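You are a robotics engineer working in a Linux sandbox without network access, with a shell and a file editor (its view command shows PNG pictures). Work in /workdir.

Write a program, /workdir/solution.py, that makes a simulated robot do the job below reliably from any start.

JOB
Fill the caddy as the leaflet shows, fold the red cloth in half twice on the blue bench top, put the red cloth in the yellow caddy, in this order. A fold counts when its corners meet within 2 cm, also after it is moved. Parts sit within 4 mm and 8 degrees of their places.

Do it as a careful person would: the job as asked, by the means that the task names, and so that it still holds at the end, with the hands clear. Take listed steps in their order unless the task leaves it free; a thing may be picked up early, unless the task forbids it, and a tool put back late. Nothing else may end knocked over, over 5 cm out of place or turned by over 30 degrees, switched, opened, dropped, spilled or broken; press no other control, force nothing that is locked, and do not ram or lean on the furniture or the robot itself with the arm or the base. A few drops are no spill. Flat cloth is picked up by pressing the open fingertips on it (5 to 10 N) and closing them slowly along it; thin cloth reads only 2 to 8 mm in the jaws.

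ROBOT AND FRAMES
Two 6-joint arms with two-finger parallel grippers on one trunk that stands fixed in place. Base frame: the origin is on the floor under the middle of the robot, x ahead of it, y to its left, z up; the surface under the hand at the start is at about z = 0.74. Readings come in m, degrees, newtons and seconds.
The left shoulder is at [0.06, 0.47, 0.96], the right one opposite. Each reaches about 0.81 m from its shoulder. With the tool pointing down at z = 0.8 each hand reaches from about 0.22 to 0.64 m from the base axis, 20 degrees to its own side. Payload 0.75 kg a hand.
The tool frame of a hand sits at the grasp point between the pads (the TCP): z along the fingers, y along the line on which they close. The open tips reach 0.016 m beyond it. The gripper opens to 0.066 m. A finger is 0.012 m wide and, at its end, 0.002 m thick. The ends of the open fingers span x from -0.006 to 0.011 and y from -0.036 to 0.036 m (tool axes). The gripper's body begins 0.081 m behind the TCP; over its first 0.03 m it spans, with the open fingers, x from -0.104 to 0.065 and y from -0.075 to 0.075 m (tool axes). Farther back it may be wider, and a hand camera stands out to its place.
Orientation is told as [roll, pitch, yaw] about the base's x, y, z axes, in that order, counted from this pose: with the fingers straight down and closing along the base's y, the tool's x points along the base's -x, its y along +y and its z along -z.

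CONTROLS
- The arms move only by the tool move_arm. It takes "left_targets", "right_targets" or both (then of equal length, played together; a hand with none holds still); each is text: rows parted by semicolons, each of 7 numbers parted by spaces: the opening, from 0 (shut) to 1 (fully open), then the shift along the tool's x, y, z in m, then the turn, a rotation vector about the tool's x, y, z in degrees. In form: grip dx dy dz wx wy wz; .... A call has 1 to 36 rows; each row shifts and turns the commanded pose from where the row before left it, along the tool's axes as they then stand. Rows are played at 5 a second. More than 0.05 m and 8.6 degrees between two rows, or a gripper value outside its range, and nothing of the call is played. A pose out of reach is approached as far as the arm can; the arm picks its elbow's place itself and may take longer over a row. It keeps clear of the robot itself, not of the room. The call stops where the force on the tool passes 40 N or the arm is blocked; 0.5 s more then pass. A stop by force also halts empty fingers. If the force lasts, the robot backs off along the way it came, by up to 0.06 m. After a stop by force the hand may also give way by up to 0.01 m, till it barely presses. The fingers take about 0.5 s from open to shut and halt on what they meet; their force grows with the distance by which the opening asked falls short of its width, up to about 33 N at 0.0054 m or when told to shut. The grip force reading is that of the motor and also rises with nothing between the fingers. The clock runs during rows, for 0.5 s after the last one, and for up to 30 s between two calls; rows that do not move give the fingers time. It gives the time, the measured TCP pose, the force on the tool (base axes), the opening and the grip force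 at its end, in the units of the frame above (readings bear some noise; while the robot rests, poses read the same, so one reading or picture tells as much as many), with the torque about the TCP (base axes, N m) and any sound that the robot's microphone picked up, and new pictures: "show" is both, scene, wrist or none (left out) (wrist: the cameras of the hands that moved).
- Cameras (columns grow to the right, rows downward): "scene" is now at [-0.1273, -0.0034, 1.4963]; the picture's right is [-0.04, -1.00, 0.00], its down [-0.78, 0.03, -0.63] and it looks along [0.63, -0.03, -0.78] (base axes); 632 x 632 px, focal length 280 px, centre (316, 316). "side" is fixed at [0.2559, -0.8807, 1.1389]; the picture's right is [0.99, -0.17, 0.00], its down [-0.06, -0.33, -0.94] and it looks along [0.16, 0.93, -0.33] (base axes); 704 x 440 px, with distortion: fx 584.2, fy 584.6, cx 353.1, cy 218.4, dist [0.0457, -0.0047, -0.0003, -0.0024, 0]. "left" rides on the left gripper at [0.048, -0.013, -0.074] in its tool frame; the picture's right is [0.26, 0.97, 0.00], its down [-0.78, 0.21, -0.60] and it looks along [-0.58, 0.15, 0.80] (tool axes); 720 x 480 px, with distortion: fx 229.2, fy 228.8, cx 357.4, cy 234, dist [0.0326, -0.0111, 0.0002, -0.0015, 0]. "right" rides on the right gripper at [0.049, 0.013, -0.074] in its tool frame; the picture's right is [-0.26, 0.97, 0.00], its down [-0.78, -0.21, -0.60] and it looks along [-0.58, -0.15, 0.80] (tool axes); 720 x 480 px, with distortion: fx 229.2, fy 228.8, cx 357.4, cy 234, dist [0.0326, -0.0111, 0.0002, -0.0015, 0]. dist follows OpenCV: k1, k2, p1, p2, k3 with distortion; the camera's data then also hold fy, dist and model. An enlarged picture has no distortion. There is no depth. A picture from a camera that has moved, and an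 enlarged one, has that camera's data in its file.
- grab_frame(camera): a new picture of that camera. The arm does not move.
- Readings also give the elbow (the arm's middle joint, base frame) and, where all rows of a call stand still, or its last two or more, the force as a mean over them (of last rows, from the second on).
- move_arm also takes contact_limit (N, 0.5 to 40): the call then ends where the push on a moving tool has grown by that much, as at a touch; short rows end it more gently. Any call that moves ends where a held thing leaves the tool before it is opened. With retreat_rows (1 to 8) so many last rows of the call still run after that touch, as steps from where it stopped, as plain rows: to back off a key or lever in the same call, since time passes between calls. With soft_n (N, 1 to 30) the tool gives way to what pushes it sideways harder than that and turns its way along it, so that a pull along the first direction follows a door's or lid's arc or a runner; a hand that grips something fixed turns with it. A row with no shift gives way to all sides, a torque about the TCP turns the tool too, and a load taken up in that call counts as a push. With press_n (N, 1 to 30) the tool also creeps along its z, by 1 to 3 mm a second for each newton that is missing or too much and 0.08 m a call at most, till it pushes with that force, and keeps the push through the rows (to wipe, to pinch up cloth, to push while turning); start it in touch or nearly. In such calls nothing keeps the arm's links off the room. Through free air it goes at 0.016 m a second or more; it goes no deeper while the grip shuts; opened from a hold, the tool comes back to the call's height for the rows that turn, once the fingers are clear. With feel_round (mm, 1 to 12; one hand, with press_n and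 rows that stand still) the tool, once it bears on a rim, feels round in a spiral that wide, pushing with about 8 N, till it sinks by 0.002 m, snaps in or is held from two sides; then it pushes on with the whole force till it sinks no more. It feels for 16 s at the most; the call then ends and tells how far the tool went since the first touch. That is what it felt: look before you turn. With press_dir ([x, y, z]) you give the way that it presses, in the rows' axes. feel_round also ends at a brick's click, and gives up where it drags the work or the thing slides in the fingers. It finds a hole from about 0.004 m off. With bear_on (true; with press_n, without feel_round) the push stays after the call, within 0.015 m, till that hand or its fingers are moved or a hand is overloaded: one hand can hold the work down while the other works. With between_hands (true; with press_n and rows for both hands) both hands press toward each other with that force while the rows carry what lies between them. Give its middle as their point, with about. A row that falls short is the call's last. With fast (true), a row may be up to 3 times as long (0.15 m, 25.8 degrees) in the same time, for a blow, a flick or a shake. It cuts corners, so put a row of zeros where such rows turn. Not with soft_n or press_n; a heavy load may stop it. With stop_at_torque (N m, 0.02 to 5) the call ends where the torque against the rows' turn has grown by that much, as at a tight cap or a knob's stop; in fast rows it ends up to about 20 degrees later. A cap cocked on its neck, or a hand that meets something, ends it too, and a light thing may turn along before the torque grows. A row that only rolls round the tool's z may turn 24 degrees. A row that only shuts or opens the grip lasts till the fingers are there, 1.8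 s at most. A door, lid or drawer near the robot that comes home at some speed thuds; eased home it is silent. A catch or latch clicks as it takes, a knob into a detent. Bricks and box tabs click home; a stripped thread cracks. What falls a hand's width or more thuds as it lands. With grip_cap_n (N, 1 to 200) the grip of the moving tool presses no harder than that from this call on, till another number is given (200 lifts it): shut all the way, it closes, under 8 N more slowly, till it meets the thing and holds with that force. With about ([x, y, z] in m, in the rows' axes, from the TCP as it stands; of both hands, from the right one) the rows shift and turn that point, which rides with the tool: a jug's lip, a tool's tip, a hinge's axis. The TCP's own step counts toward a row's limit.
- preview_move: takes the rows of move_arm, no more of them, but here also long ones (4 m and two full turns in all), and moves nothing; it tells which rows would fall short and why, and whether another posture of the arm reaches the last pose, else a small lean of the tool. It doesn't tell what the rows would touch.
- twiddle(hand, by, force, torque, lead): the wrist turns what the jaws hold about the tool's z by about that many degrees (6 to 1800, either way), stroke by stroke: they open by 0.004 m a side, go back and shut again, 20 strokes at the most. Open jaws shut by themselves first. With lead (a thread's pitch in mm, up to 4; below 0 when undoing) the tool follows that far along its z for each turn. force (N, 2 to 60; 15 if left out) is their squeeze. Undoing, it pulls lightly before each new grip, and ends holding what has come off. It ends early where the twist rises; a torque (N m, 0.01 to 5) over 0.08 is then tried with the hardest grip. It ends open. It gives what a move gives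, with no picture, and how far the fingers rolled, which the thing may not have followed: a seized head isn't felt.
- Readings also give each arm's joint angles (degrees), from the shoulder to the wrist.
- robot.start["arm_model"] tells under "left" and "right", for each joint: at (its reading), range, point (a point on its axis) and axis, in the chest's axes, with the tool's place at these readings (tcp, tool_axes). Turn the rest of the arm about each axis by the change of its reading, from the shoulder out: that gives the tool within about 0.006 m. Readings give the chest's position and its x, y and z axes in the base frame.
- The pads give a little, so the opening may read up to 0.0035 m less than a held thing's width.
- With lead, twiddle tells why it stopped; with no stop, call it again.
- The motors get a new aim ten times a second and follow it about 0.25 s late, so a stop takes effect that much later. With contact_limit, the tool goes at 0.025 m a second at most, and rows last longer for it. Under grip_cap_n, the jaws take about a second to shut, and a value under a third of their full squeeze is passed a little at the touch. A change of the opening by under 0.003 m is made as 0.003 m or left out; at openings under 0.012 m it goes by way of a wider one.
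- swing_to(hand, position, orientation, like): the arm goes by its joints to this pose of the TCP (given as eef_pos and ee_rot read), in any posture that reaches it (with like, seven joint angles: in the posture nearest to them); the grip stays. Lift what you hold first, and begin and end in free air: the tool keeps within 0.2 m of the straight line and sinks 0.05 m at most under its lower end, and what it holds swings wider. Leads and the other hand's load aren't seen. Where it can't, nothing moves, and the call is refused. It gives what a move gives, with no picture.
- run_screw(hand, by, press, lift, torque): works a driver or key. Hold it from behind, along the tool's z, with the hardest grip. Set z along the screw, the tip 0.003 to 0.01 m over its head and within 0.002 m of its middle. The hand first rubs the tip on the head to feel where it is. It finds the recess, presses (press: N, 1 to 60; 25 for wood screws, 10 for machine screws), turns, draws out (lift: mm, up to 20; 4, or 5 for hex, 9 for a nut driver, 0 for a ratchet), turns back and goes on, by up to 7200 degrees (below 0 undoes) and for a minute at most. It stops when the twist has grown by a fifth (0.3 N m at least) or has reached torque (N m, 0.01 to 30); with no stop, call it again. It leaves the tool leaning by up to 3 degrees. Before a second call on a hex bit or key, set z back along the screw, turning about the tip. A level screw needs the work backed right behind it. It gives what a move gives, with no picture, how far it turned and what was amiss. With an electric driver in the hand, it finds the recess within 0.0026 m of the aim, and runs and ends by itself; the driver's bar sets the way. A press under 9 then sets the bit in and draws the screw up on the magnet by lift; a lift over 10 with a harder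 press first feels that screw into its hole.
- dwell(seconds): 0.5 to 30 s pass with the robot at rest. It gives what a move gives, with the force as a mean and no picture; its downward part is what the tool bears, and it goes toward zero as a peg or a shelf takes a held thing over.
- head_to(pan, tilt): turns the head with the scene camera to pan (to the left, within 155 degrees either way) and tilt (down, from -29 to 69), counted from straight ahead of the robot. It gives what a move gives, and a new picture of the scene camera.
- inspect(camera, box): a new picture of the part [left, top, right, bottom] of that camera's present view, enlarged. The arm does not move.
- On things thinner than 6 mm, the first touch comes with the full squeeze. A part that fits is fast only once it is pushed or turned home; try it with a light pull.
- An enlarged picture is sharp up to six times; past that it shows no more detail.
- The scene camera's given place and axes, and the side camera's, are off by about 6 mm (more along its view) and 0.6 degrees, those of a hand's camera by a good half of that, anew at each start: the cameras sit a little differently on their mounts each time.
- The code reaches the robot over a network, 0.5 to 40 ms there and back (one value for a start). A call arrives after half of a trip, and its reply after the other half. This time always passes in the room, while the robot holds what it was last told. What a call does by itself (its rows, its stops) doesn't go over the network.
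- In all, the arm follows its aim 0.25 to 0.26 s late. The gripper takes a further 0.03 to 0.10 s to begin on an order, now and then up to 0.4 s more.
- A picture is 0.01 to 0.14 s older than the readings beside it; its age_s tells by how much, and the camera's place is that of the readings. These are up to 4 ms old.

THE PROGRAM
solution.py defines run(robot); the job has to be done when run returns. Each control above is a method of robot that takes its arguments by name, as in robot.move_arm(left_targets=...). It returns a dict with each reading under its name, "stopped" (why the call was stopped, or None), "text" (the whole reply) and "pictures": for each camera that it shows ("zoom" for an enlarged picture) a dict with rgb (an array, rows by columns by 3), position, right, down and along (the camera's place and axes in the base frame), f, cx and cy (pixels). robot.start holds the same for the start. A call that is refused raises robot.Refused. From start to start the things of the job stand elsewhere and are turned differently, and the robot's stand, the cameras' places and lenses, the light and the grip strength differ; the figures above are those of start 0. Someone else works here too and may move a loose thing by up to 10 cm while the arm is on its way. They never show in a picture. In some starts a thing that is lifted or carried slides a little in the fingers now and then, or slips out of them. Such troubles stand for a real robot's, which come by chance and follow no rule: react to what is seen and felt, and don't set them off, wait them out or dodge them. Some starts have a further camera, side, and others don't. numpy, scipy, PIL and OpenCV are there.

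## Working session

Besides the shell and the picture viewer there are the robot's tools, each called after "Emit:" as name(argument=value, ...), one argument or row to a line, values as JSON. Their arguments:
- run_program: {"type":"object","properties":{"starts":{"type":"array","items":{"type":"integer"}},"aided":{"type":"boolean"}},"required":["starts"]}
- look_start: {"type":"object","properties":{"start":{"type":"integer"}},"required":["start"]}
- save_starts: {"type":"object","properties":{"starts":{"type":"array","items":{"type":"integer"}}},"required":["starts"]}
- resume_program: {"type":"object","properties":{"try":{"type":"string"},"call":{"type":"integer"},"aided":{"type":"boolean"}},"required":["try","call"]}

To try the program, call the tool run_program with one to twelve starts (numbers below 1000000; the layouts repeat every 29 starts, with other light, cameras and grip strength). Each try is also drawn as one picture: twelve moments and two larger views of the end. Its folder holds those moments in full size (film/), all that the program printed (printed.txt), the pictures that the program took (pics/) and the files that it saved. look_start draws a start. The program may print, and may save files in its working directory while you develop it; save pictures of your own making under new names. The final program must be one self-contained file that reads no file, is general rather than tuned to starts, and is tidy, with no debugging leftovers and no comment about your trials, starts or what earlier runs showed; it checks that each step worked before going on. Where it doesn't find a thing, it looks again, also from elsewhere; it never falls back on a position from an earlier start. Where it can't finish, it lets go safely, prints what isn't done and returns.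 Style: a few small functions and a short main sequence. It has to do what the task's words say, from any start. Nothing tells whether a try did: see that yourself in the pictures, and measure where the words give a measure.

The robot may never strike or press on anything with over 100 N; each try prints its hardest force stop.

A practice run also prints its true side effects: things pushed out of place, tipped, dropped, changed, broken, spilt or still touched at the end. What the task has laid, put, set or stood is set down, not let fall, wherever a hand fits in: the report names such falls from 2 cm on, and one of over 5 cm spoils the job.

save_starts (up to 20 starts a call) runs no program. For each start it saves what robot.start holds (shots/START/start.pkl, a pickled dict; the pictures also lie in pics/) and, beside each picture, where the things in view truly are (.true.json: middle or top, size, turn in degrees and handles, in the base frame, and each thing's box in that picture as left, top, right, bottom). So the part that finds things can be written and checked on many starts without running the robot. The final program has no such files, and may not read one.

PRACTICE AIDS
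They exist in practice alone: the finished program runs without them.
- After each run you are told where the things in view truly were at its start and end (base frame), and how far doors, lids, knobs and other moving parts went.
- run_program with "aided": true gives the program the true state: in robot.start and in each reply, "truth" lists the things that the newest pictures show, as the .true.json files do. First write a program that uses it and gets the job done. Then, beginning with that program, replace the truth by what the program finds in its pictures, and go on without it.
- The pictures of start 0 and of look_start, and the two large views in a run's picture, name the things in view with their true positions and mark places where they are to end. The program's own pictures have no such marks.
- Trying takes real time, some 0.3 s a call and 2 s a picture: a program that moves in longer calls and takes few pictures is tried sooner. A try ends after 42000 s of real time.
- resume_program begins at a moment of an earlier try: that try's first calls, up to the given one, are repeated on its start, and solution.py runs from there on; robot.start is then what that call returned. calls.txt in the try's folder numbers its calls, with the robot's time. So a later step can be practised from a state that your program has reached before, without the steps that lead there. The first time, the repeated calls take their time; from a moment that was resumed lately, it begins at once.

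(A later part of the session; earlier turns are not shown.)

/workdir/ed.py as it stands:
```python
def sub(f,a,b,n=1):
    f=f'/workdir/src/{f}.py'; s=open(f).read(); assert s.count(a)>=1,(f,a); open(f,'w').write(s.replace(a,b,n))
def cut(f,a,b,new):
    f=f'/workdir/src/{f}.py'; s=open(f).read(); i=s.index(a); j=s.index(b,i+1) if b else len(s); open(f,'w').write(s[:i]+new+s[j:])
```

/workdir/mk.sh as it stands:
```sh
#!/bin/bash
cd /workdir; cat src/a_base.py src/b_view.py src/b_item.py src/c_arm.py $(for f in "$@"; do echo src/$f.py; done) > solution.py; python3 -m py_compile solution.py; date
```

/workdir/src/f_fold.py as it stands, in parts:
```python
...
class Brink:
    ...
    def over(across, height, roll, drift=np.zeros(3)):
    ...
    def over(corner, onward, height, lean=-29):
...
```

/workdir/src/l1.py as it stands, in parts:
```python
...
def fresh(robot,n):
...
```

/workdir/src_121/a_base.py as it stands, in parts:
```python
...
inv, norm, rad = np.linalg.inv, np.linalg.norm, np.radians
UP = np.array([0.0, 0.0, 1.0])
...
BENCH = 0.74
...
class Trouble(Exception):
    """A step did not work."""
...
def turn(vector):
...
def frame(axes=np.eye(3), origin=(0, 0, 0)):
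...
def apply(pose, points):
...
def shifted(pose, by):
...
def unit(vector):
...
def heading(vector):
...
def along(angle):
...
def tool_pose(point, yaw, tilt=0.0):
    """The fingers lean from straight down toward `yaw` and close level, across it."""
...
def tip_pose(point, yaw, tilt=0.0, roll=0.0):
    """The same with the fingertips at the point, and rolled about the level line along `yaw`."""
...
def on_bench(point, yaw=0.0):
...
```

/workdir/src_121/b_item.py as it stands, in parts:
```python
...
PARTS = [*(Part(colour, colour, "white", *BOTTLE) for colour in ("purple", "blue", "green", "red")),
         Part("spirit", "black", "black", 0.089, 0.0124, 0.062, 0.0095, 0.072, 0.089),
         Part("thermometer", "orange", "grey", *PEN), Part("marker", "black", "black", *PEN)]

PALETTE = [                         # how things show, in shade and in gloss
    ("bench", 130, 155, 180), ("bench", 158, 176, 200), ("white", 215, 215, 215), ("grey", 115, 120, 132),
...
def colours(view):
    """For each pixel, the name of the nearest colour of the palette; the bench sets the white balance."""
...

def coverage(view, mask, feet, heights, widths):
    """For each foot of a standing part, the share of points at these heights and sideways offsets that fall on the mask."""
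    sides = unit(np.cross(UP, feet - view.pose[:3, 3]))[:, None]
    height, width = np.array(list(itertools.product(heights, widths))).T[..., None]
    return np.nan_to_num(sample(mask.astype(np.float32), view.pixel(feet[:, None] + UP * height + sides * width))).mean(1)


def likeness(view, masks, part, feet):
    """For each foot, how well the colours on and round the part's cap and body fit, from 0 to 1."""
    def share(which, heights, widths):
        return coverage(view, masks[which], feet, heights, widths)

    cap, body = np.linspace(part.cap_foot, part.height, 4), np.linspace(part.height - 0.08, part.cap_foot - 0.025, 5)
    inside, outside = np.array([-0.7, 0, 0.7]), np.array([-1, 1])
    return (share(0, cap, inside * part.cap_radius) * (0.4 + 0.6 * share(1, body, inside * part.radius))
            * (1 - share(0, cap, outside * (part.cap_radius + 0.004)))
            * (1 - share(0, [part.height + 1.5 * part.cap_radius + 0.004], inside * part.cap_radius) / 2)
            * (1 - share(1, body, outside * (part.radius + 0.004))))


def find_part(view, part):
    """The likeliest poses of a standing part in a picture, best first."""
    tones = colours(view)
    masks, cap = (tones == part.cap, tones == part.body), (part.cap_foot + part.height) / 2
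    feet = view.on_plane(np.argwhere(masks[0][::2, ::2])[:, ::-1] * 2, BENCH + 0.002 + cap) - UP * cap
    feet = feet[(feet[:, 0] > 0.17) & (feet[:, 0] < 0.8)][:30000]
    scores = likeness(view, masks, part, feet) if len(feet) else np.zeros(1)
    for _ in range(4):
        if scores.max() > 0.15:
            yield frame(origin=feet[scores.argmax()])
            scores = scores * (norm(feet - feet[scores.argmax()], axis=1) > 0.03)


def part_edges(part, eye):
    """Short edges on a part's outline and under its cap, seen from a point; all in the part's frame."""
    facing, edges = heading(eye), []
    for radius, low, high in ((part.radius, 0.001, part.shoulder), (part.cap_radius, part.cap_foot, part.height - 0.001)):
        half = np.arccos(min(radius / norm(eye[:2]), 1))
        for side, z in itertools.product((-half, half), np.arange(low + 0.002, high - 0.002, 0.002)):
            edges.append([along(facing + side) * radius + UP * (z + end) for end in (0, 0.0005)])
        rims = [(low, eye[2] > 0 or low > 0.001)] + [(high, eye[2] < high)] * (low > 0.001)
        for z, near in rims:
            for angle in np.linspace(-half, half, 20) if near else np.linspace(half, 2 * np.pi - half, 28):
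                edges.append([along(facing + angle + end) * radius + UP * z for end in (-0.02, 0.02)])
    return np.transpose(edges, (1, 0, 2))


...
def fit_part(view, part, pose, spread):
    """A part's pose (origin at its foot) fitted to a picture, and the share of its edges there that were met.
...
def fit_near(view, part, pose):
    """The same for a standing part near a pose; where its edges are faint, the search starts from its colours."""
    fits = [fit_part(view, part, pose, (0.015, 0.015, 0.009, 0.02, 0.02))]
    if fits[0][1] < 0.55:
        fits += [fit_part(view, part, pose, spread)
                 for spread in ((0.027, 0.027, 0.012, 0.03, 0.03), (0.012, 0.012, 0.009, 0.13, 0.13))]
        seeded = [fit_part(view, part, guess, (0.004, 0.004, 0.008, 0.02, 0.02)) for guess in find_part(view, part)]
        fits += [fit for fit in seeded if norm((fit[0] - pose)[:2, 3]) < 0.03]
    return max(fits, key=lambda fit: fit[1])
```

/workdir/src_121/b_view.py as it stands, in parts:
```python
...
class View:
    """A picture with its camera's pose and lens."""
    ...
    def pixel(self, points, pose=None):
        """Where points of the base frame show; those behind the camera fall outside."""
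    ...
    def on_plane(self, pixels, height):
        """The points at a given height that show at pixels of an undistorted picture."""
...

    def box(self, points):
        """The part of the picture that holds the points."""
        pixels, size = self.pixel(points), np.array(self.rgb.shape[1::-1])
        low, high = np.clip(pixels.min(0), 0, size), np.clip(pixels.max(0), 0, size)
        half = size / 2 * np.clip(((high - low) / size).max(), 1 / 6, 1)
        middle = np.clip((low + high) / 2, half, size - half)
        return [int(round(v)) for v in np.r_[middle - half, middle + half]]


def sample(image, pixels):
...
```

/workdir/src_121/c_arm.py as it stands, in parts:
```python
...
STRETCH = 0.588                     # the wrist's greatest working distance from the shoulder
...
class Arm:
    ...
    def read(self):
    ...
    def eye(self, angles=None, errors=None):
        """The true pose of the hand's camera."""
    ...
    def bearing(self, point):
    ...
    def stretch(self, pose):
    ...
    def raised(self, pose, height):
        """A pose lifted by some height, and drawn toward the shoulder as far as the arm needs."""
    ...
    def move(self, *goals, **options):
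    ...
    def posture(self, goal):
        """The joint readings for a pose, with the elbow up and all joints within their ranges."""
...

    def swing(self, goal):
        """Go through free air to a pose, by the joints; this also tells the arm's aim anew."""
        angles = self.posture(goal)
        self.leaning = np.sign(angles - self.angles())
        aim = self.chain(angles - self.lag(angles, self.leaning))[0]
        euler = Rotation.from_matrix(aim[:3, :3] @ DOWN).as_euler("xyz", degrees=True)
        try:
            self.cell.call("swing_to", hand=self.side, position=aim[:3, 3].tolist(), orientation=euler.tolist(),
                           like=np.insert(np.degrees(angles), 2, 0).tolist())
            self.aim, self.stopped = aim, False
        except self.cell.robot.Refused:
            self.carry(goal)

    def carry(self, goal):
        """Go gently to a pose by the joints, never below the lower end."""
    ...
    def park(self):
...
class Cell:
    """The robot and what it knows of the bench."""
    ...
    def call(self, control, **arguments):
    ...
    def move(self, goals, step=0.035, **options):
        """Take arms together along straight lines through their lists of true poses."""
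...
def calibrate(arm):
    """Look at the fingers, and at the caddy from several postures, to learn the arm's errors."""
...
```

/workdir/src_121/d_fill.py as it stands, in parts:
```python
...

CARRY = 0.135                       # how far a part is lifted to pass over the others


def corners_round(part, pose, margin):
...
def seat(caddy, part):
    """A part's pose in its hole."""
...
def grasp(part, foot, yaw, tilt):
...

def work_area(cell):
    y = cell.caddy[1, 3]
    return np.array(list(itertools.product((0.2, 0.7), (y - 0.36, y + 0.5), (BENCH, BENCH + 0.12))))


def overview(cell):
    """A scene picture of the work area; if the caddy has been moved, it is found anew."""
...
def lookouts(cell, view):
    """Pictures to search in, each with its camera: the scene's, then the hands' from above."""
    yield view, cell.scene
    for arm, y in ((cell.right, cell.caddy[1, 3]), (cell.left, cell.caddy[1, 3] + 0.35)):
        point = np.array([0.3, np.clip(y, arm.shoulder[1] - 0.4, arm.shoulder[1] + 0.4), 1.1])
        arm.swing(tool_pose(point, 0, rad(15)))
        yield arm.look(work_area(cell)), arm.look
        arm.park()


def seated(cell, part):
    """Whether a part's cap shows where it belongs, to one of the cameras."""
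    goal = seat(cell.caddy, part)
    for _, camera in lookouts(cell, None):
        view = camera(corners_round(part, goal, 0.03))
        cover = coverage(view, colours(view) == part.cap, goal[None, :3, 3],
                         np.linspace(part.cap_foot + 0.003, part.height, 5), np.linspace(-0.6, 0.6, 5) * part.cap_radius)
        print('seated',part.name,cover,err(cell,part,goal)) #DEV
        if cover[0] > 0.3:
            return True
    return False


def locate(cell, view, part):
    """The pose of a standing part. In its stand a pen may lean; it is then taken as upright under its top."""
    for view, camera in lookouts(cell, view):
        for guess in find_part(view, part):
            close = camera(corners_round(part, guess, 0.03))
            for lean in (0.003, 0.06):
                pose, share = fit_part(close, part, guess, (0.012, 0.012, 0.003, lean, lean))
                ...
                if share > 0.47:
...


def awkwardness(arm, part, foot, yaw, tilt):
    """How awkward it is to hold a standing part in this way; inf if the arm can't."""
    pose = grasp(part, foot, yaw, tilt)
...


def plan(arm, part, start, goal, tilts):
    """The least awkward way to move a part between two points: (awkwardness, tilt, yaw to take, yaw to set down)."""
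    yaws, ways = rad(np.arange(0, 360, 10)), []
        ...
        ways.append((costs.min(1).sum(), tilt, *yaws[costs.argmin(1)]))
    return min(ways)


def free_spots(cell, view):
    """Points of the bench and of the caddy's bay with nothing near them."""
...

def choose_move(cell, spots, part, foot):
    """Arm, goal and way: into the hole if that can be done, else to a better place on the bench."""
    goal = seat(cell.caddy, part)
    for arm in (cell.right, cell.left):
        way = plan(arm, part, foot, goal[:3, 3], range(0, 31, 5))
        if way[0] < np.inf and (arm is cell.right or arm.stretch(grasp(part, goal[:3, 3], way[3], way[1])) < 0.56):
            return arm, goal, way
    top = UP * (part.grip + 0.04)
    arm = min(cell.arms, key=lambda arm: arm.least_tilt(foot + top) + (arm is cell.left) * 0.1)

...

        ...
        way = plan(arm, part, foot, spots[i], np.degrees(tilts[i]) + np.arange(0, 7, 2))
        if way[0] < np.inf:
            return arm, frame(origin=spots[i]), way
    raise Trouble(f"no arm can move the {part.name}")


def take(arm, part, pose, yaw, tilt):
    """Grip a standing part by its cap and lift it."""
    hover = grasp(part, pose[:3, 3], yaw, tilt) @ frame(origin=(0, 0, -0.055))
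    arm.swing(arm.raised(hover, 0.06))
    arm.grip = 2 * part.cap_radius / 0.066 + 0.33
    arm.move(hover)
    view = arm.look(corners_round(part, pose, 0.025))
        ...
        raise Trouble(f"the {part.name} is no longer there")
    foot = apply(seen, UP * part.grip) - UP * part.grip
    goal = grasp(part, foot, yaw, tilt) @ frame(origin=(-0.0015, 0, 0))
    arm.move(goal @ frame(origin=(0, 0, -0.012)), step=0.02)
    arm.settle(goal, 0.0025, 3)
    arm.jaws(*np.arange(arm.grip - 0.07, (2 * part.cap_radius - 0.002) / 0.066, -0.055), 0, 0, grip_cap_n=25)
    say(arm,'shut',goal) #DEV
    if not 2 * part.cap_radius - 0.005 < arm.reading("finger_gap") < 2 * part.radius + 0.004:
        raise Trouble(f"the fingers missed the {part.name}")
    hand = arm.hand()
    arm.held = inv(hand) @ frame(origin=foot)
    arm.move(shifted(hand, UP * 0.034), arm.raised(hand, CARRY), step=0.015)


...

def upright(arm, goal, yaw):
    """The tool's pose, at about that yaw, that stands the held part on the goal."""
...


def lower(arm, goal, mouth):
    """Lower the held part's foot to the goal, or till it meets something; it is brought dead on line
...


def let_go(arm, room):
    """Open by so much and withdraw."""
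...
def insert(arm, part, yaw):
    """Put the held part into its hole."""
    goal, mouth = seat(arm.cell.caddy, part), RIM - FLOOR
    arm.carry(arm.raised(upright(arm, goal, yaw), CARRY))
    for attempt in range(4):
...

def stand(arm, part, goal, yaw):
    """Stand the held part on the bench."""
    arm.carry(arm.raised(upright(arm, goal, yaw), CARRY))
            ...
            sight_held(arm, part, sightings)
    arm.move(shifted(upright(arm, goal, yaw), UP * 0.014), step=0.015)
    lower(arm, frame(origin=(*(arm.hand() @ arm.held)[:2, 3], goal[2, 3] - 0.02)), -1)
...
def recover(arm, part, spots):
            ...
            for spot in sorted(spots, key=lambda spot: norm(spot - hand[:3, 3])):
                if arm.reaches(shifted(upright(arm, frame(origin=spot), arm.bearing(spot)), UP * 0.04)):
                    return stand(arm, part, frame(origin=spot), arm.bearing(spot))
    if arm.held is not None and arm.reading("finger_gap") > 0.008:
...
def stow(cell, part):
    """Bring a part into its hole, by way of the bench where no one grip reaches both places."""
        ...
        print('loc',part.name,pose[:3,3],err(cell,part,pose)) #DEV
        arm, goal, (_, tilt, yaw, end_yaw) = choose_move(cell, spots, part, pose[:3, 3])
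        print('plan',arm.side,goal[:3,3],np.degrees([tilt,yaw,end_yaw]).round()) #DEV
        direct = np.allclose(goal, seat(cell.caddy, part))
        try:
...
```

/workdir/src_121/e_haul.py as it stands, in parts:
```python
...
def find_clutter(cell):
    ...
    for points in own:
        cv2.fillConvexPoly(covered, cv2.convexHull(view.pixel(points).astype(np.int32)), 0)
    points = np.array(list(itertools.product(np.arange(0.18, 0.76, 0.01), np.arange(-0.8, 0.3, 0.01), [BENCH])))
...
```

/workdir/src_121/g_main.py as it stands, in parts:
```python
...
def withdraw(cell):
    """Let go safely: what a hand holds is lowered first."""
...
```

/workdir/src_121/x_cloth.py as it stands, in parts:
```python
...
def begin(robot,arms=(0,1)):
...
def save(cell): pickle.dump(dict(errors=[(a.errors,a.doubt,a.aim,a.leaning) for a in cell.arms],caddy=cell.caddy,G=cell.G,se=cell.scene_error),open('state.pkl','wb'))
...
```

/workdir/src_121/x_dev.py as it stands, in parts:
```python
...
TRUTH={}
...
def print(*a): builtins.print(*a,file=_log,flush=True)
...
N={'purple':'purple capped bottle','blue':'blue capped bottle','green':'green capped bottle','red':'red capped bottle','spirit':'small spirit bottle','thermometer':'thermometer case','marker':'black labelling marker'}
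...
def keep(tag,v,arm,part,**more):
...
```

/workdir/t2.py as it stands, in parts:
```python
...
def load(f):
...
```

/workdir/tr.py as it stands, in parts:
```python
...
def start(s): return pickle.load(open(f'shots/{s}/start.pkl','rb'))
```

View /workdir/v/a.png

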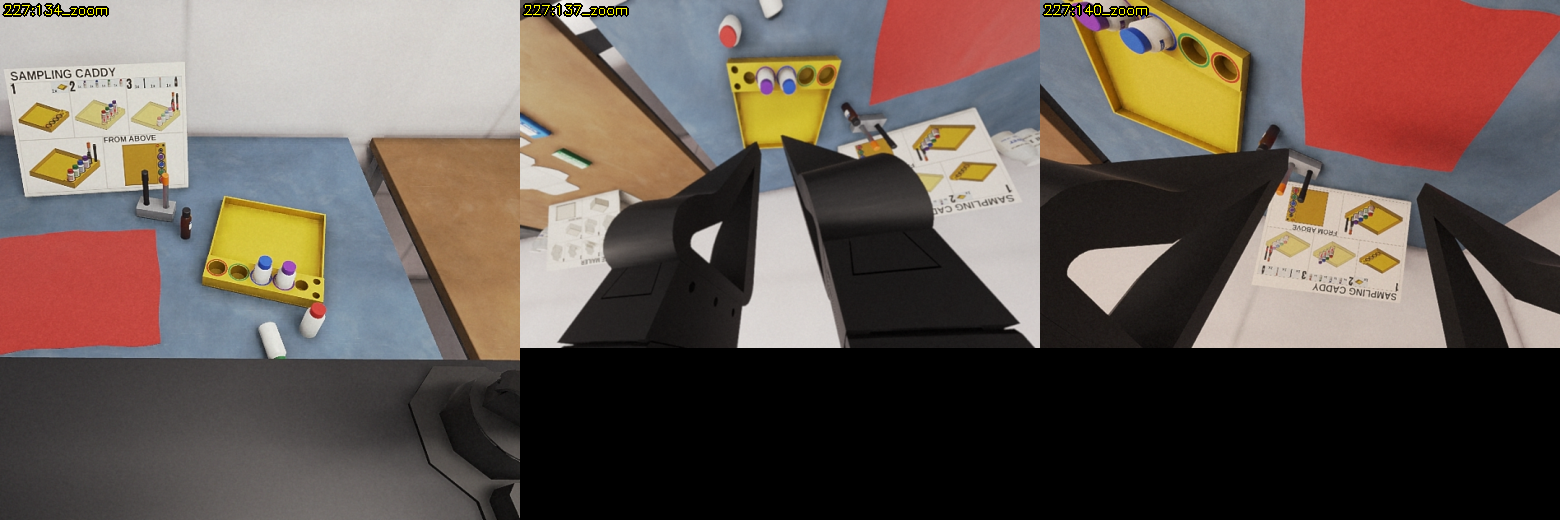

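```bash
cd /workdir && export PYTHONPATH=/workdir && python3 - <<'E'
from ed import *
sub('b_item','''PALETTE = [ ''','''UPRIGHT = [np.eye(3)]               # the axes of a part that stands, and of one that has fallen over
LYING = [turn(UP * yaw) @ turn([0, np.pi / 2, 0]) for yaw in rad(np.arange(0, 360, 6))]

PALETTE = [ ''')
cut('b_item','def coverage','    cap, body = np.linspace','''def coverage(view, mask, feet, axis, heights, widths):
    """For each foot of a part, the share of points at these heights and sideways offsets that fall on the mask."""
    sides = unit(np.cross(axis, feet - view.pose[:3, 3]))[:, None]
    height, width = np.array(list(itertools.product(heights, widths))).T[..., None]
    return np.nan_to_num(sample(mask.astype(np.float32), view.pixel(feet[:, None] + axis * height + sides * width))).mean(1)


def likeness(view, masks, part, feet, axis):
    """For each foot, how well the colours on and round the part's cap and body fit, from 0 to 1."""
    def share(which, heights, widths):
        return coverage(view, masks[which], feet, axis, heights, widths)

''')
cut('b_item','def find_part','def part_edges','''def find_part(view, part, attitudes):
    """The likeliest poses of a part in a picture, best first; it is UPRIGHT or LYING."""
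    tones = colours(view)
    masks, cap = (tones == part.cap, tones == part.body), (part.cap_foot + part.height) / 2
    height = BENCH + 0.002 + (cap if attitudes is UPRIGHT else part.radius)
    caps = view.on_plane(np.argwhere(masks[0][::2, ::2])[:, ::-1] * 2, height)
    caps = caps[(caps[:, 0] > 0.17) & (caps[:, 0] < 0.8)][:30000]
    caps = caps[::1 + len(caps) * len(attitudes) // 200000]
    scores = np.array([likeness(view, masks, part, caps - axes[:, 2] * cap, axes[:, 2]) for axes in attitudes if len(caps)])
    for _ in range(4):
        if scores.max(initial=0) > 0.15:
            which, where = np.unravel_index(scores.argmax(), scores.shape)
            yield frame(attitudes[which], caps[where]) @ frame(origin=-UP * cap)
            scores = scores * (norm(caps - caps[where], axis=1) > 0.03)


def settled(part, pose):
    """A part's seen pose, turned about its cap till it is upright or level."""
    axes = UPRIGHT[0] if pose[2, 2] > 0.5 else turn(UP * heading(pose[:, 2])) @ LYING[0]
    return frame(axes, apply(pose, UP * part.grip)) @ frame(origin=-UP * part.grip)


''')
sub('b_item','The same for a standing part near a pose','The same for a part near a pose')
sub('b_item','''        seeded = [fit_part(view, part, guess, (0.004, 0.004, 0.008, 0.02, 0.02)) for guess in find_part(view, part)]
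''','''        seeded = [fit_part(view, part, guess, (0.004, 0.004, 0.008, 0.02, 0.02))
                  for guess in find_part(view, part, UPRIGHT if pose[2, 2] > 0.5 else LYING)]
''')
sub('d_fill','''    for arm, y in ((cell.right, cell.caddy[1, 3]), (cell.left, cell.caddy[1, 3] + 0.35)):
        point = np.array([0.3, np.clip(y, arm.shoulder[1] - 0.4, arm.shoulder[1] + 0.4), 1.1])
        arm.swing(tool_pose(point, 0, rad(15)))
''','''    for arm, aside, tilt in ((cell.right, 0, 15), (cell.left, 0.35, 15), (cell.right, 0.05, -10)):
        y = np.clip(cell.caddy[1, 3] + aside, arm.shoulder[1] - 0.4, arm.shoulder[1] + 0.4)
        arm.swing(arm.raised(tool_pose((0.3, y, 1.1), 0, rad(tilt)), 0))
''')
sub('d_fill','''colours(view) == part.cap, goal[None, :3, 3],
''','''colours(view) == part.cap, goal[None, :3, 3], UP,
''')
cut('d_fill','def locate','def awkwardness','''def locate(cell, scene, part):
    """The pose of a part that stands, or else lies."""
    for attitudes, spread in ((UPRIGHT, (0.012, 0.012, 0.003)), (LYING, (0.003, 0.008, 0.008))):
        for view, camera in lookouts(cell, scene):
            for guess in find_part(view, part, attitudes):
                close = camera(corners_round(part, guess, 0.03))
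                for lean in (0.003, 0.06) if attitudes is UPRIGHT else (0.1,):
                    pose, share = fit_part(close, part, guess, (*spread, lean, lean))
                    keep('cand',close,cell.right,part,fit=pose,guess=guess,G=getattr(cell,'G',None)) #DEV
                    print('cand',part.name,lean,round(share,2),pose[:3,3],pose[:3,2]) #DEV
                    if share > 0.47:
                        return settled(part, pose)
    raise Trouble(f"the {part.name} isn't seen anywhere")


''')
sub('d_fill','''    """The least awkward way to move a part between two points: (awkwardness, tilt, yaw to take, yaw to set down)."""''','''    """The least awkward way to move a part between two points: the tool's pose in the part's frame and its yaw
    at the goal. None if there is no way."""''')
sub('d_fill','''    return min(ways)
''','''    cost, tilt, yaw, end_yaw = min(ways)
    return (grasp(part, 0, yaw, tilt), end_yaw) if cost < np.inf else None
''')
cut('d_fill','def choose_move','    top = UP * (part.grip','''def choose_move(cell, spots, part, foot):
    """Arm, goal, grip and last yaw for a standing part: into the hole if that can be done, else to a better place."""
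    goal = seat(cell.caddy, part)
    for arm in (cell.right, cell.left):
        way = plan(arm, part, foot, goal[:3, 3], range(0, 31, 5))
        if way and (arm is cell.right or arm.stretch(placing(goal, *way)) < 0.56):
            return arm, goal, *way
''')
sub('d_fill','''        if way[0] < np.inf:
            return arm, frame(origin=spots[i]), way
    raise Trouble(f"no arm can move the {part.name}")
''','''        if way:
            return arm, frame(origin=spots[i]), *way
    raise Trouble(f"no arm can move the {part.name}")


def choose_rescue(cell, spots, part, pose, view):
    """The same for a part that has fallen over. Leaning fingers stand it up by its cap;
    where they have no room, it is first taken by its body and laid elsewhere."""
    busy = np.float32(~np.isin(colours(view), ("bench", "yellow")))
    busy = cv2.blur(view.blank(busy, corners_round(part, pose, 0.005)), (7, 7))
    by_cap = [tip_pose((0.6 * part.cap_radius, 0, part.cap_foot + 0.004), 0, tilt) for tilt in rad([60, 70])]
    by_body = [tip_pose((0.6 * part.radius, 0, 0.6 * part.shoulder), 0, np.pi / 2, roll) for roll in (0, np.pi)]
    places = [frame(turn(UP * yaw), spot) for spot in sorted(spots, key=lambda spot: norm(spot - pose[:3, 3]))
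              for yaw in rad(np.arange(0, 360, 30))]

    def works(arm, hand):
        body = apply(hand, BODY)
        crowded = (sample(busy, view.pixel(body)[None])[0] > 0.5) & (body[:, 2] < BENCH + 0.095)
        return not crowded.any() and arm.manages(hand) and arm.manages(arm.raised(hand, CARRY))

    def beds(arm):
        for place in places:
            near = [place @ frame(LYING[i]) @ frame(origin=(-part.radius, 0, -part.height / 2)) for i in (0, -3, 3)]
            ends = apply(near[0], [UP * 0, UP * part.height])
            if norm(spots[:, None] - ends, axis=2).min(0).max() < 0.027 and all(works(arm, bed @ by_cap[0]) for bed in near):
                yield near[0]

    for grip, arm in itertools.product(by_cap + by_body, (cell.right, cell.left)):
        if works(arm, pose @ grip):
            for goal in places if grip[2, 2] < -0.1 else beds(arm):
                if works(arm, goal @ grip):
                    return arm, goal, grip, heading((goal @ grip)[:, 1]) - np.pi / 2
    raise Trouble(f"no arm can pick up the fallen {part.name}")
''')
sub('d_fill','''def take(arm, part, pose, yaw, tilt):
    """Grip a standing part by its cap and lift it."""
    hover = grasp(part, pose[:3, 3], yaw, tilt) @ frame(origin=(0, 0, -0.055))
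    arm.swing(arm.raised(hover, 0.06))
    arm.grip = 2 * part.cap_radius / 0.066 + 0.33
''','''def take(arm, part, pose, grip):
    """Grip a part, with the tool at that pose in its frame, and lift it."""
    hover = pose @ grip @ frame(origin=(0, 0, -0.055))
    width = 2 * (part.cap_radius if grip[2, 3] > part.shoulder else part.radius)
    arm.swing(arm.raised(hover, 0.06 if pose[2, 2] > 0.5 else 0.13))
    arm.grip = width / 0.066 + 0.33
''')
sub('d_fill','''    foot = apply(seen, UP * part.grip) - UP * part.grip
    goal = grasp(part, foot, yaw, tilt) @ frame(origin=(-0.0015, 0, 0))
''','''    goal = settled(part, seen) @ grip @ frame(origin=(-0.0015, 0, 0))
''')
sub('d_fill','(2 * part.cap_radius - 0.002) / 0.066, -0.055)','(width - 0.002) / 0.066, -0.055)')
sub('d_fill','if not 2 * part.cap_radius - 0.005 < arm','if not width - 0.005 < arm')
sub('d_fill','arm.held = inv(hand) @ frame(origin=foot)','arm.held = inv(hand) @ settled(part, seen)')
cut('d_fill','def upright','def lower','')
sub('d_fill','def work_area','''def placing(goal, grip, yaw):
    """The tool's pose, at about that yaw, that puts a part on the goal; grip is the tool's pose in the part's frame."""
    return goal @ frame(turn(UP * (yaw + np.pi / 2 - heading((goal @ grip)[:, 1])))) @ grip


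def work_area''')
s=open('/workdir/src/d_fill.py').read()
s=s.replace('arm.raised(upright(arm, goal, yaw), ','hold_over(arm, goal, yaw, ')
s=s.replace('shifted(upright(arm, goal, yaw), UP * 0.014)','hold_over(arm, goal, yaw, 0.014)')
s=s.replace('upright(arm, frame(origin=spot), arm.bearing(spot))','placing(frame(origin=spot), inv(arm.held), arm.bearing(spot))')
open('/workdir/src/d_fill.py','w').write(s)
sub('d_fill','def lower','''def hold_over(arm, goal, yaw, height):
    return arm.raised(placing(goal, inv(arm.held), yaw), height)


def lower''')
sub('d_fill','''        arm, goal, (_, tilt, yaw, end_yaw) = choose_move(cell, spots, part, pose[:3, 3])
        print('plan',arm.side,goal[:3,3],np.degrees([tilt,yaw,end_yaw]).round()) #DEV
''','''        arm, goal, grip, yaw = (choose_move(cell, spots, part, pose[:3, 3]) if pose[2, 2] > 0.5 else
                                choose_rescue(cell, spots, part, pose, view))
        print('plan',arm.side,goal[:3,3],np.degrees([np.arccos(-grip[2,2]),heading((pose@grip)[:,1])-np.pi/2,yaw]).round(),'LYING'*int(pose[2,2]<.5)) #DEV
''')
sub('d_fill','''            take(arm, part, pose, yaw, tilt)
            insert(arm, part, end_yaw) if direct else stand(arm, part, goal, end_yaw)''','''            take(arm, part, pose, grip)
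            insert(arm, part, yaw) if direct else set_down(arm, part, goal, yaw)''')
sub('d_fill','''def stand(arm, part, goal, yaw):
    """Stand the held part on the bench."""''','''def set_down(arm, part, goal, yaw):
    """Set the held part down on the bench."""''')
sub('d_fill','return stand(arm','return set_down(arm')
sub('d_fill','''to pass over the others
''','''to pass over the others
BODY = list(itertools.product(np.linspace(-0.11, 0.07, 13), np.linspace(-0.08, 0.08, 12), [-0.081]))   # the gripper's underside
''')
sub('b_view','''    def box(self, points):''','''    def blank(self, image, points):
        """Clear the part of an image that the points span."""
        return cv2.fillConvexPoly(image, cv2.convexHull(self.pixel(points).astype(np.int32)), 0)

    def box(self, points):''')
sub('e_haul','cv2.fillConvexPoly(covered, cv2.convexHull(view.pixel(points).astype(np.int32)), 0)','view.blank(covered, points)')
sub('c_arm','''    def swing(self, goal):''','''    def manages(self, pose):
        """Whether the arm holds a pose with ease, its wrist well bent."""
        try:
            return 0.25 < self.stretch(pose) <= STRETCH and self.posture(pose)[4] > rad(20)
        except Trouble:
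            return False

    def swing(self, goal):''')
E
cat > t60.py <<'E'
from t50 import *
import json,time
from PIL import Image
first=pickle.load(open('shots/227/start.pkl','rb'))
cell=Cell(types.SimpleNamespace(start=first))
print(np.degrees(cell.right.limits))
def pic(f):
    d=json.load(open(f+'.json')); d['rgb']=np.array(Image.open(f+'.png').convert('RGB')); return View(d)
view=pic('runs/122_start227/pics/134_zoom')
cell.caddy=on_bench((.483,-.216),rad(166))
if __name__=='__main__':
  for p in PARTS:
    t=time.time(); print(p.name,[(g[:3,3],round(np.degrees(heading(g[:,2])))) for g in find_part(view,p,LYING)],round(time.time()-t,1))
  spots=free_spots(cell,view); print(len(spots))
  rng=np.random.default_rng(0)
  for i in range(30):
    part=PARTS[[2,5][i%2]]; yaw=rng.uniform(-180,180); mid=np.array([rng.uniform(.23,.55),rng.uniform(-.5,.05),BENCH+part.radius])
    pose=frame(turn(UP*rad(yaw))@LYING[0],mid)@frame(origin=-UP*part.height/2); t=time.time()
    try:
        arm,goal,grip,y=choose_rescue(cell,spots,part,pose,view)
        print(part.name[:3],mid[:2],round(yaw),arm.side,goal[:3,3],round(np.degrees(np.arccos(-grip[2,2]))),np.degrees(arm.posture(pose@grip)).round(),np.degrees(arm.posture(goal@grip)).round(),round(time.time()-t,1))
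    except Trouble as e: print(mid,yaw,e,round(time.time()-t,1))
E
python3 t60.py
```

```text
Traceback (most recent call last):
  File "/workdir/t60.py", line 1, in <module>
    from t50 import *
  File "/workdir/t50.py", line 3, in <module>
    exec(src)
    ~~~~^^^^^
  File "<string>", line 10, in <module>
ModuleNotFoundError: No module named 'cv2'
```

```bash
cd /workdir && echo $PYTHONPATH; time python3 t60.py
```

```text
[[-175.  175.]
 [-104.   70.]
 [   2.  178.]
 [-175.  175.]
 [-105.  126.]
 [-175.  175.]]
purple [(array([ 0.355, -0.229,  0.76 ]), -18)] 0.4
blue [(array([ 0.372, -0.173,  0.76 ]), -24)] 0.3
green [] 0.2
red [(array([ 0.257, -0.259,  0.76 ]), -30), (array([0.619, 0.017, 0.76 ]), -144), (array([0.298, 0.274, 0.76 ]), 144), (array([0.459, 0.069, 0.76 ]), -12)] 0.7
spirit [(array([ 0.514, -0.025,  0.754]), -6), (array([0.721, 0.065, 0.754]), 180), (array([ 0.605, -0.037,  0.754]), 174), (array([ 0.594, -0.572,  0.754]), 174)] 1.0
thermometer [(array([0.833, 0.032, 0.749]), -174), (array([ 0.35 , -0.552,  0.749]), -168), (array([ 0.74 , -0.865,  0.749]), 180), (array([ 0.253, -0.52 ,  0.749]), -102)] 0.8
marker [(array([0.764, 0.077, 0.749]), -174), (array([ 0.641, -0.568,  0.749]), 180), (array([ 0.678, -0.57 ,  0.749]), 180), (array([0.795, 0.071, 0.749]), 180)] 0.7
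135
gre [ 0.316 -0.477] 49 right [ 0.459 -0.477  0.758] 90 [ -2.  14. 142.  -0.  24. -52.] [  4.  33. 104.  -0.  44. -56.] 0.4
[0.49  0.002 0.747] -174.05005120972953 no arm can pick up the fallen thermometer 0.3
gre [ 0.463 -0.201] 38 right [ 0.502 -0.22   0.763] 90 [34. 41. 86. -0. 52. -5.] [ 26.  42.  83.   0.  55. 115.] 0.2
the [ 0.491 -0.498] 157 right [ 0.571 -0.494  0.747] 90 [  -4.   35.  100.   -0.   45. -160.] [   4.   42.   86.   -0.   52. -116.] 0.2
gre [ 0.241 -0.099] 129 right [ 0.522 -0.142  0.763] 90 [ 64.  32. 106.  -0.  43. -65.] [ 32.  52.  63.   0.  65. 122.] 0.3
the [ 0.506 -0.202] -117 right [ 0.531 -0.146  0.745] 60 [ 19.  36. 108.  57.  24.  85.] [ 48.  35.  99. -95.  40. 125.] 0.2
gre [ 0.365 -0.484] -72 right [ 0.481 -0.497  0.758] 90 [ -2.  19. 131.   0.  30.  70.] [   1.   31.  108.   -0.   41. -119.] 0.4
the [ 0.445 -0.144] -135 right [ 0.522 -0.122  0.752] 90 [40. 46. 77. -0. 57. -4.] [ 32.  53.  63.  -0.  64. -58.] 0.2
gre [0.353 0.048] 42 right [ 0.522 -0.142  0.763] 90 [  61.   64.   40.   -0.   76. -161.] [ 33.  53.  62.  -0.  65. -58.] 0.4
the [ 0.449 -0.142] 173 right [ 0.522 -0.122  0.752] 90 [  40.   46.   77.   -0.   57. -133.] [ 32.  52.  64.   0.  64. 122.] 0.3
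gre [ 0.354 -0.426] 68 right [ 0.459 -0.477  0.758] 90 [  8.  18. 133.  -0.  29. -60.] [  4.  33. 104.  -0.  44. -56.] 0.4
the [ 0.398 -0.329] 80 right [ 0.449 -0.494  0.747] 90 [ 23.  27. 117.  -0.  36. -57.] [  4.  34. 103.  -0.  43. -56.] 0.3
[0.515 0.014 0.758] -5.099270820555944 no arm can pick up the fallen green 0.2
the [ 0.413 -0.323] -51 right [ 0.502 -0.2    0.752] 90 [ 23.  29. 113.   0.  38.  74.] [ 25.  43.  84.   0.  54. 115.] 0.3
gre [ 0.338 -0.285] 34 right [ 0.502 -0.22   0.763] 90 [ 34.  22. 125.  -0.  33.  -0.] [ 26.  42.  83.   0.  55. 115.] 0.4
the [ 0.303 -0.157] 140 right [ 0.512 -0.161  0.752] 90 [ 52.  30. 110.  -0.  40. -88.] [ 29.  47.  75.   0.  58. 119.] 0.3
[ 0.496 -0.067  0.758] -149.75447631034146 no arm can pick up the fallen green 0.3
the [ 0.51  -0.468] -94 right [ 0.571 -0.494  0.747] 90 [ 0. 38. 95.  0. 47. 94.] [   4.   42.   86.   -0.   52. -116.] 0.2
gre [ 0.278 -0.252] -59 right [ 0.28 -0.34  0.74] 60 [ 18.  25. 130.  46.  42.  38.] [  18.   38.  104.   16.   97. -169.] 0.2
[ 0.304 -0.471  0.747] 106.67673730342591 no arm can pick up the fallen thermometer 0.2
[ 0.294 -0.45   0.758] -34.361337664249845 no arm can pick up the fallen green 0.2
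the [ 0.326 -0.13 ] 29 right [ 0.512 -0.161  0.752] 90 [ 52.  35. 101.   0.  45.  23.] [ 29.  47.  75.   0.  58. 119.] 0.3
gre [ 0.531 -0.299] -108 right [ 0.532 -0.269  0.745] 60 [  5.  38. 101.  47.  39.  76.] [  34.   31.  119. -127.   37.  152.] 0.2
[0.431 0.01  0.747] -142.02169935471738 no arm can pick up the fallen thermometer 0.2
gre [ 0.535 -0.225] -21 right [ 0.512 -0.181  0.763] 90 [28. 50. 68.  0. 61. 49.] [ 29.  47.  74.   0.  59. 119.] 0.2
[0.428 0.047 0.747] -26.917695054332796 no arm can pick up the fallen thermometer 0.5
gre [ 0.377 -0.083] 162 right [ 0.522 -0.142  0.763] 90 [  50.   45.   80.   -0.   56. -111.] [ 32.  52.  63.   0.  65. 122.] 0.3
the [ 0.399 -0.068] -1 right [ 0.522 -0.122  0.752] 90 [50. 50. 71.  0. 60. 51.] [ 32.  52.  64.   0.  64. 122.] 0.3
gre [ 0.465 -0.109] -31 right [ 0.42 -0.02  0.74] 70 [32. 64. 42. 18. 84. 59.] [  61.   42.  107. -136.   44.  157.] 0.2
the [ 0.267 -0.099] 156 right [ 0.522 -0.122  0.752] 90 [ 61.  34. 102.  -0.  44. -95.] [ 32.  52.  64.   0.  64. 122.] 0.2
real	0m13.568s
user	0m12.288s
sys	0m1.406s
```

```bash
cd /workdir && python3 - <<'E'
from ed import *
sub('d_fill','''0.6 * part.shoulder), 0, np.pi / 2, roll) for roll in (0, np.pi)]''','''0.6 * part.shoulder), 0, tilt, roll)
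               for tilt in rad([90, 70, 110]) for roll in (0, np.pi)]''')
sub('d_fill','places if grip[2, 2] < -0.1 else','places if grip[2, 3] > part.shoulder else')
sub('c_arm','0.25 < self.stretch(pose) <= STRETCH and self.posture(pose)[4] > rad(20)','0.2 < self.stretch(pose) <= STRETCH and self.posture(pose)[4] > rad(18)')
E
cat > src/l3.py <<'E'
def topple(cell,part,rng):
    view=overview(cell); spots,pose=free_spots(cell,view),locate(cell,view,part)
    arm,goal,grip,yaw=choose_move(cell,spots,part,pose[:3,3])
    take(arm,part,pose,grip)
    for _ in range(3000):
        spot=spots[rng.integers(len(spots))] if part.height>.1 or _>300 else pose[:3,3]
        goal=frame(turn(along(rng.uniform(0,6.3))*rad(35))@turn(UP*rng.uniform(-1,1)),spot+UP*(part.radius*.6+.006))
        if arm.manages(goal@inv(arm.held)) and (goal@inv(arm.held))[0,3]-.1*(goal@inv(arm.held))[0,2]>.28: break
    arm.carry(arm.raised(goal@inv(arm.held),.12)); arm.move(goal@inv(arm.held),step=.02); let_go(arm,.035); cell.call('dwell',seconds=2)
    overview(cell); print('TOPPLED',part.name,TRUTH[N[part.name]]['centre'],TRUTH[N[part.name]]['tilt'])
@guarded
def run(robot):
    if robot.start['time_s']>1:
        cell=fresh(robot,227)
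        for a in cell.arms: calibrate(a); a.park()
        return stow(cell,PARTS[2])
    cell,k=begin(robot); rng=np.random.default_rng(k)
    for part in (PARTS[k%4],PARTS[4+k%3]):
        try: topple(cell,part,rng); save(cell,part.name); stow(cell,part); print('DONE',part.name)
        except Trouble as e: print('FAILED',e); withdraw(cell)
E
./mk.sh d_fill e_haul f_fold x_dev x_dev2 g_main l1 l3
```

```text
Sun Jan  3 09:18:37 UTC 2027
```

Emit:
resume_program(
  try="122_start227",
  call=114,
  aided=true,
)

```text
start 227: the program ran to its end; ended at 310 s after 153 calls; force stops 0; side effects: none; picture: runs/129_start227/film.png
truly, at the start (base frame, m): red capped bottle middle [0.28, -0.271, 0.782], turned 38.0 degrees; green capped bottle middle [0.263, -0.107, 0.782], turned -157.0 degrees; blue capped bottle middle [0.361, -0.404, 0.782], turned 89.0 degrees; purple capped bottle middle [0.434, -0.023, 0.782], turned 118.0 degrees; small spirit bottle middle [0.528, -0.03, 0.785], turned 12.0 degrees; thermometer case middle [0.597, 0.017, 0.807], turned -102.0 degrees; black labelling marker middle [0.607, 0.064, 0.807], turned -102.0 degrees; red cloth middle [0.386, 0.219, 0.741], its own corners [[0.214, 0.403, 0.741], [0.25, 0.022, 0.742], [0.548, 0.041, 0.741], [0.513, 0.421, 0.741]], 100% lying open; blue bench top top [0.56, 0.105, 0.74], turned -90.0 degrees; yellow caddy top [0.51, -0.223, 0.745], turned 166.0 degrees; yellow caddy middle [0.483, -0.216, 0.757], turned 166.0 degrees; pen stand middle [0.602, 0.04, 0.755], turned -102.0 degrees
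truly, at the end (base frame, m): red capped bottle middle [0.28, -0.271, 0.782], turned 38.0 degrees; green capped bottle middle [0.396, -0.14, 0.787], turned 133.0 degrees; blue capped bottle middle [0.385, -0.186, 0.787], turned 119.0 degrees; purple capped bottle middle [0.372, -0.232, 0.787], turned 108.0 degrees; small spirit bottle middle [0.528, -0.03, 0.785], turned 12.0 degrees; thermometer case middle [0.597, 0.017, 0.807], turned -102.0 degrees; black labelling marker middle [0.607, 0.064, 0.807], turned -102.0 degrees; red cloth middle [0.386, 0.219, 0.741], its own corners [[0.214, 0.403, 0.741], [0.25, 0.022, 0.742], [0.548, 0.041, 0.741], [0.513, 0.421, 0.741]], 100% lying open; blue bench top top [0.56, 0.105, 0.74], turned -90.0 degrees; yellow caddy top [0.507, -0.223, 0.745], turned 165.0 degrees; blue cool pack middle [0.31, -0.905, 0.748], turned -6.0 degrees
```

```bash
cd /workdir && grep -v "^  low" $(ls -d runs/*/ | tail -1)/log.txt | cut -c1-200
```

```text
fingers left 1.0 [ 0.5 -0.9  4.7 -0.2 -0.  -0. ]
calib left 246 [ 2.4 -3.5 -0.9 -0.2 -1.1  0.9]
calib left 226 [-0.8 -0.2  2.1  0.3 -0.2 -0.3]
calib left 287 [-0.2  2.2 -3.  -0.5  0.5  0.4]
calib left 204 [-0.3  2.1 -0.4 -0.  -0.  -0.1]
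fingers right 0.96 [-0.1 -0.3 -1.6 -0.   0.1 -0. ]
calib right 294 [ 4.   3.2  0.7  0.4  1.3 -4.4]
calib right 260 [ 0.2 -0.3  1.2 -0.1  0.  -0.3]
calib right 231 [-0.8  1.  -0.7  0.1 -0.   0.4]
calib right 259 [ 1.7  0.6  3.1 -0.2  0.3 -0.1]
over 270 0.3
cand green 0.003 0.15 [ 0.227 -0.197  0.744] [-0.002  0.001  1.   ]
cand green 0.06 0.3 [ 0.216 -0.202  0.745] [-0.021  0.041  0.999]
cand green 0.003 0.13 [ 0.399 -0.814  0.741] [ 0.001 -0.003  1.   ]
cand green 0.06 0.13 [ 0.397 -0.808  0.744] [ 0.018 -0.001  1.   ]
cand green 0.003 0.16 [ 0.442 -0.809  0.742] [-0.002  0.     1.   ]
cand green 0.06 0.14 [ 0.438 -0.804  0.743] [ 0.038 -0.054  0.998]
cand green 0.1 0.18 [ 0.486 -0.973  0.755] [-0.525  0.851  0.038]
cand green 0.1 0.28 [ 0.434 -0.985  0.748] [-0.14   0.985  0.1  ]
cand green 0.1 0.24 [ 0.413 -0.232  0.755] [-0.286  0.956  0.063]
cand green 0.1 0.79 [ 0.285 -0.186  0.756] [-0.984 -0.176  0.025]
loc green [ 0.285 -0.186  0.758] (array([ 0.6, -2.8, -0.3]), 0, 90)
plan right [ 0.506 -0.22   0.763] [  90. -170.  -90.] LYING
take green right 0.78 [-2.3  1.5 -2.   0.2 -0.9  0.2]
shut r t 194.1 [ 0.242 -0.192  0.759] [-1.  -0.5 -0.6 -0.1 -0.1 -0. ] F [-1.1, -2.5, 4.3] gap 0.0321 22.9
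held 91 0.72 0.6 [-3.9  0.2 -1.3 -0.   0.5  0. ] [ 6.2 -4.3  2.5 -3.  -5.6  0. ] foot [42.4 -0.2  0.9] cap [-44.6  -0.1   1.6]
held 91 0.75 0.71 [-0.3  0.   0.1 -0.   0.5  0. ] [ 0.  -0.  -0.  -0.1 -0.   0. ] foot [42.3 -0.1  0.6] cap [-44.7   0.    2. ]
stood green (array([-0.7,  0.7,  0.7]), 1, 90)
over 271 2.0
cand green 0.003 0.16 [ 0.456 -0.271  0.74 ] [0. 0. 1.]
cand green 0.06 0.18 [ 0.458 -0.269  0.739] [-0.011 -0.036  0.999]
cand green 0.003 0.12 [ 0.391 -0.816  0.739] [ 0.001 -0.001  1.   ]
cand green 0.06 0.14 [ 0.387 -0.795  0.744] [ 0.035 -0.053  0.998]
cand green 0.1 0.88 [ 0.502 -0.221  0.768] [ 0.054 -0.996 -0.077]
loc green [ 0.502 -0.22   0.761] (array([-1.5,  0.1, -2.1]), 4, 90)
plan right [ 0.526 -0.185  0.745] [ 60. -87.   0.] LYING
take green right 0.85 [ 2.6  0.3 -2.5 -1.6 -0.2 -3.2]
shut r t 251.3 [ 0.509 -0.304  0.765] [ 4.3  1.8 -0.   0.3 -0.7  0. ] F [-9.9, -1.6, 4.2] gap 0.026 23.2
held 4 0.56 0.72 [-1.8 -0.7 -0.2 -3.4  0.1 -0. ] [-2.2 -1.  -1.7 -3.9  1.4  0.1] foot [71.5 -5.  43.8] cap [-3.6  0.1  0.2]
held 1 0.74 0.74 [ 0.3 -0.   1.3  0.1 -0.3 -0. ] [ 0.2  0.   2.   0.1  0.2 -0. ] foot [71.6 -5.2 43.9] cap [-4.2  0.5  1.7]
stood green (array([-0.3,  3.3, -0.5]), -32, 1)
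over 273 2.0
cand green 0.003 0.98 [ 0.529 -0.189  0.743] [-0.003  0.002  1.   ]
loc green [ 0.529 -0.189  0.743] (array([ 2. , -0.4, -1.8]), -32, 0)
plan right [ 0.404 -0.14   0.745] [ 0. 30. 40.] 
take green right 1.0 [-3.1  1.3 -0.5 -0.1  0.  -0. ]
shut r t 285.1 [ 0.525 -0.186  0.828] [-2.4  0.1 -1.4  0.1  0.2  0.2] F [-2.3, -1.8, 4.2] gap 0.026 22.5
held 1 0.91 0.93 [-0.   0.4  2.1 -0.5 -0.3  0. ] [ 0.   0.4  2.3 -0.5 -0.5  0. ] foot [-0.9 -1.2 83.5] cap [-0.7 -0.  -3.5]
hole 102 [ 4.5 -0.6  1.2  0.1  0.   0. ] [-4.5  0.2 -1.2]
held 0 0.93 0.88 [ 0.  -0.  -0.3 -0.1  0.1 -0. ] [ 0.1  0.   0.2  0.1 -0.3  0. ] foot [-0.9 -1.2 83.8] cap [-0.9 -0.1 -3.2]
hole 97 [ 4.5 -0.6  1.   0.   0.1  0.1] [0.3 0.1 0.3]
held 0 0.92 0.92 [-0.   0.1  0.4  0.2 -0.2 -0. ] [-0.   0.1  0.3  0.1 -0.2  0. ] foot [-1.  -1.1 83.4] cap [-0.5 -0.  -3.6]
hole 96 [ 4.3 -0.7  0.9  0.1  0.1  0.1] [ 0.1 -0.1  0.1]
left green 0.5
over 276 2.0
seated green [1.] (array([ 2.4, -1.6,  0.5]), 123, 0)
```

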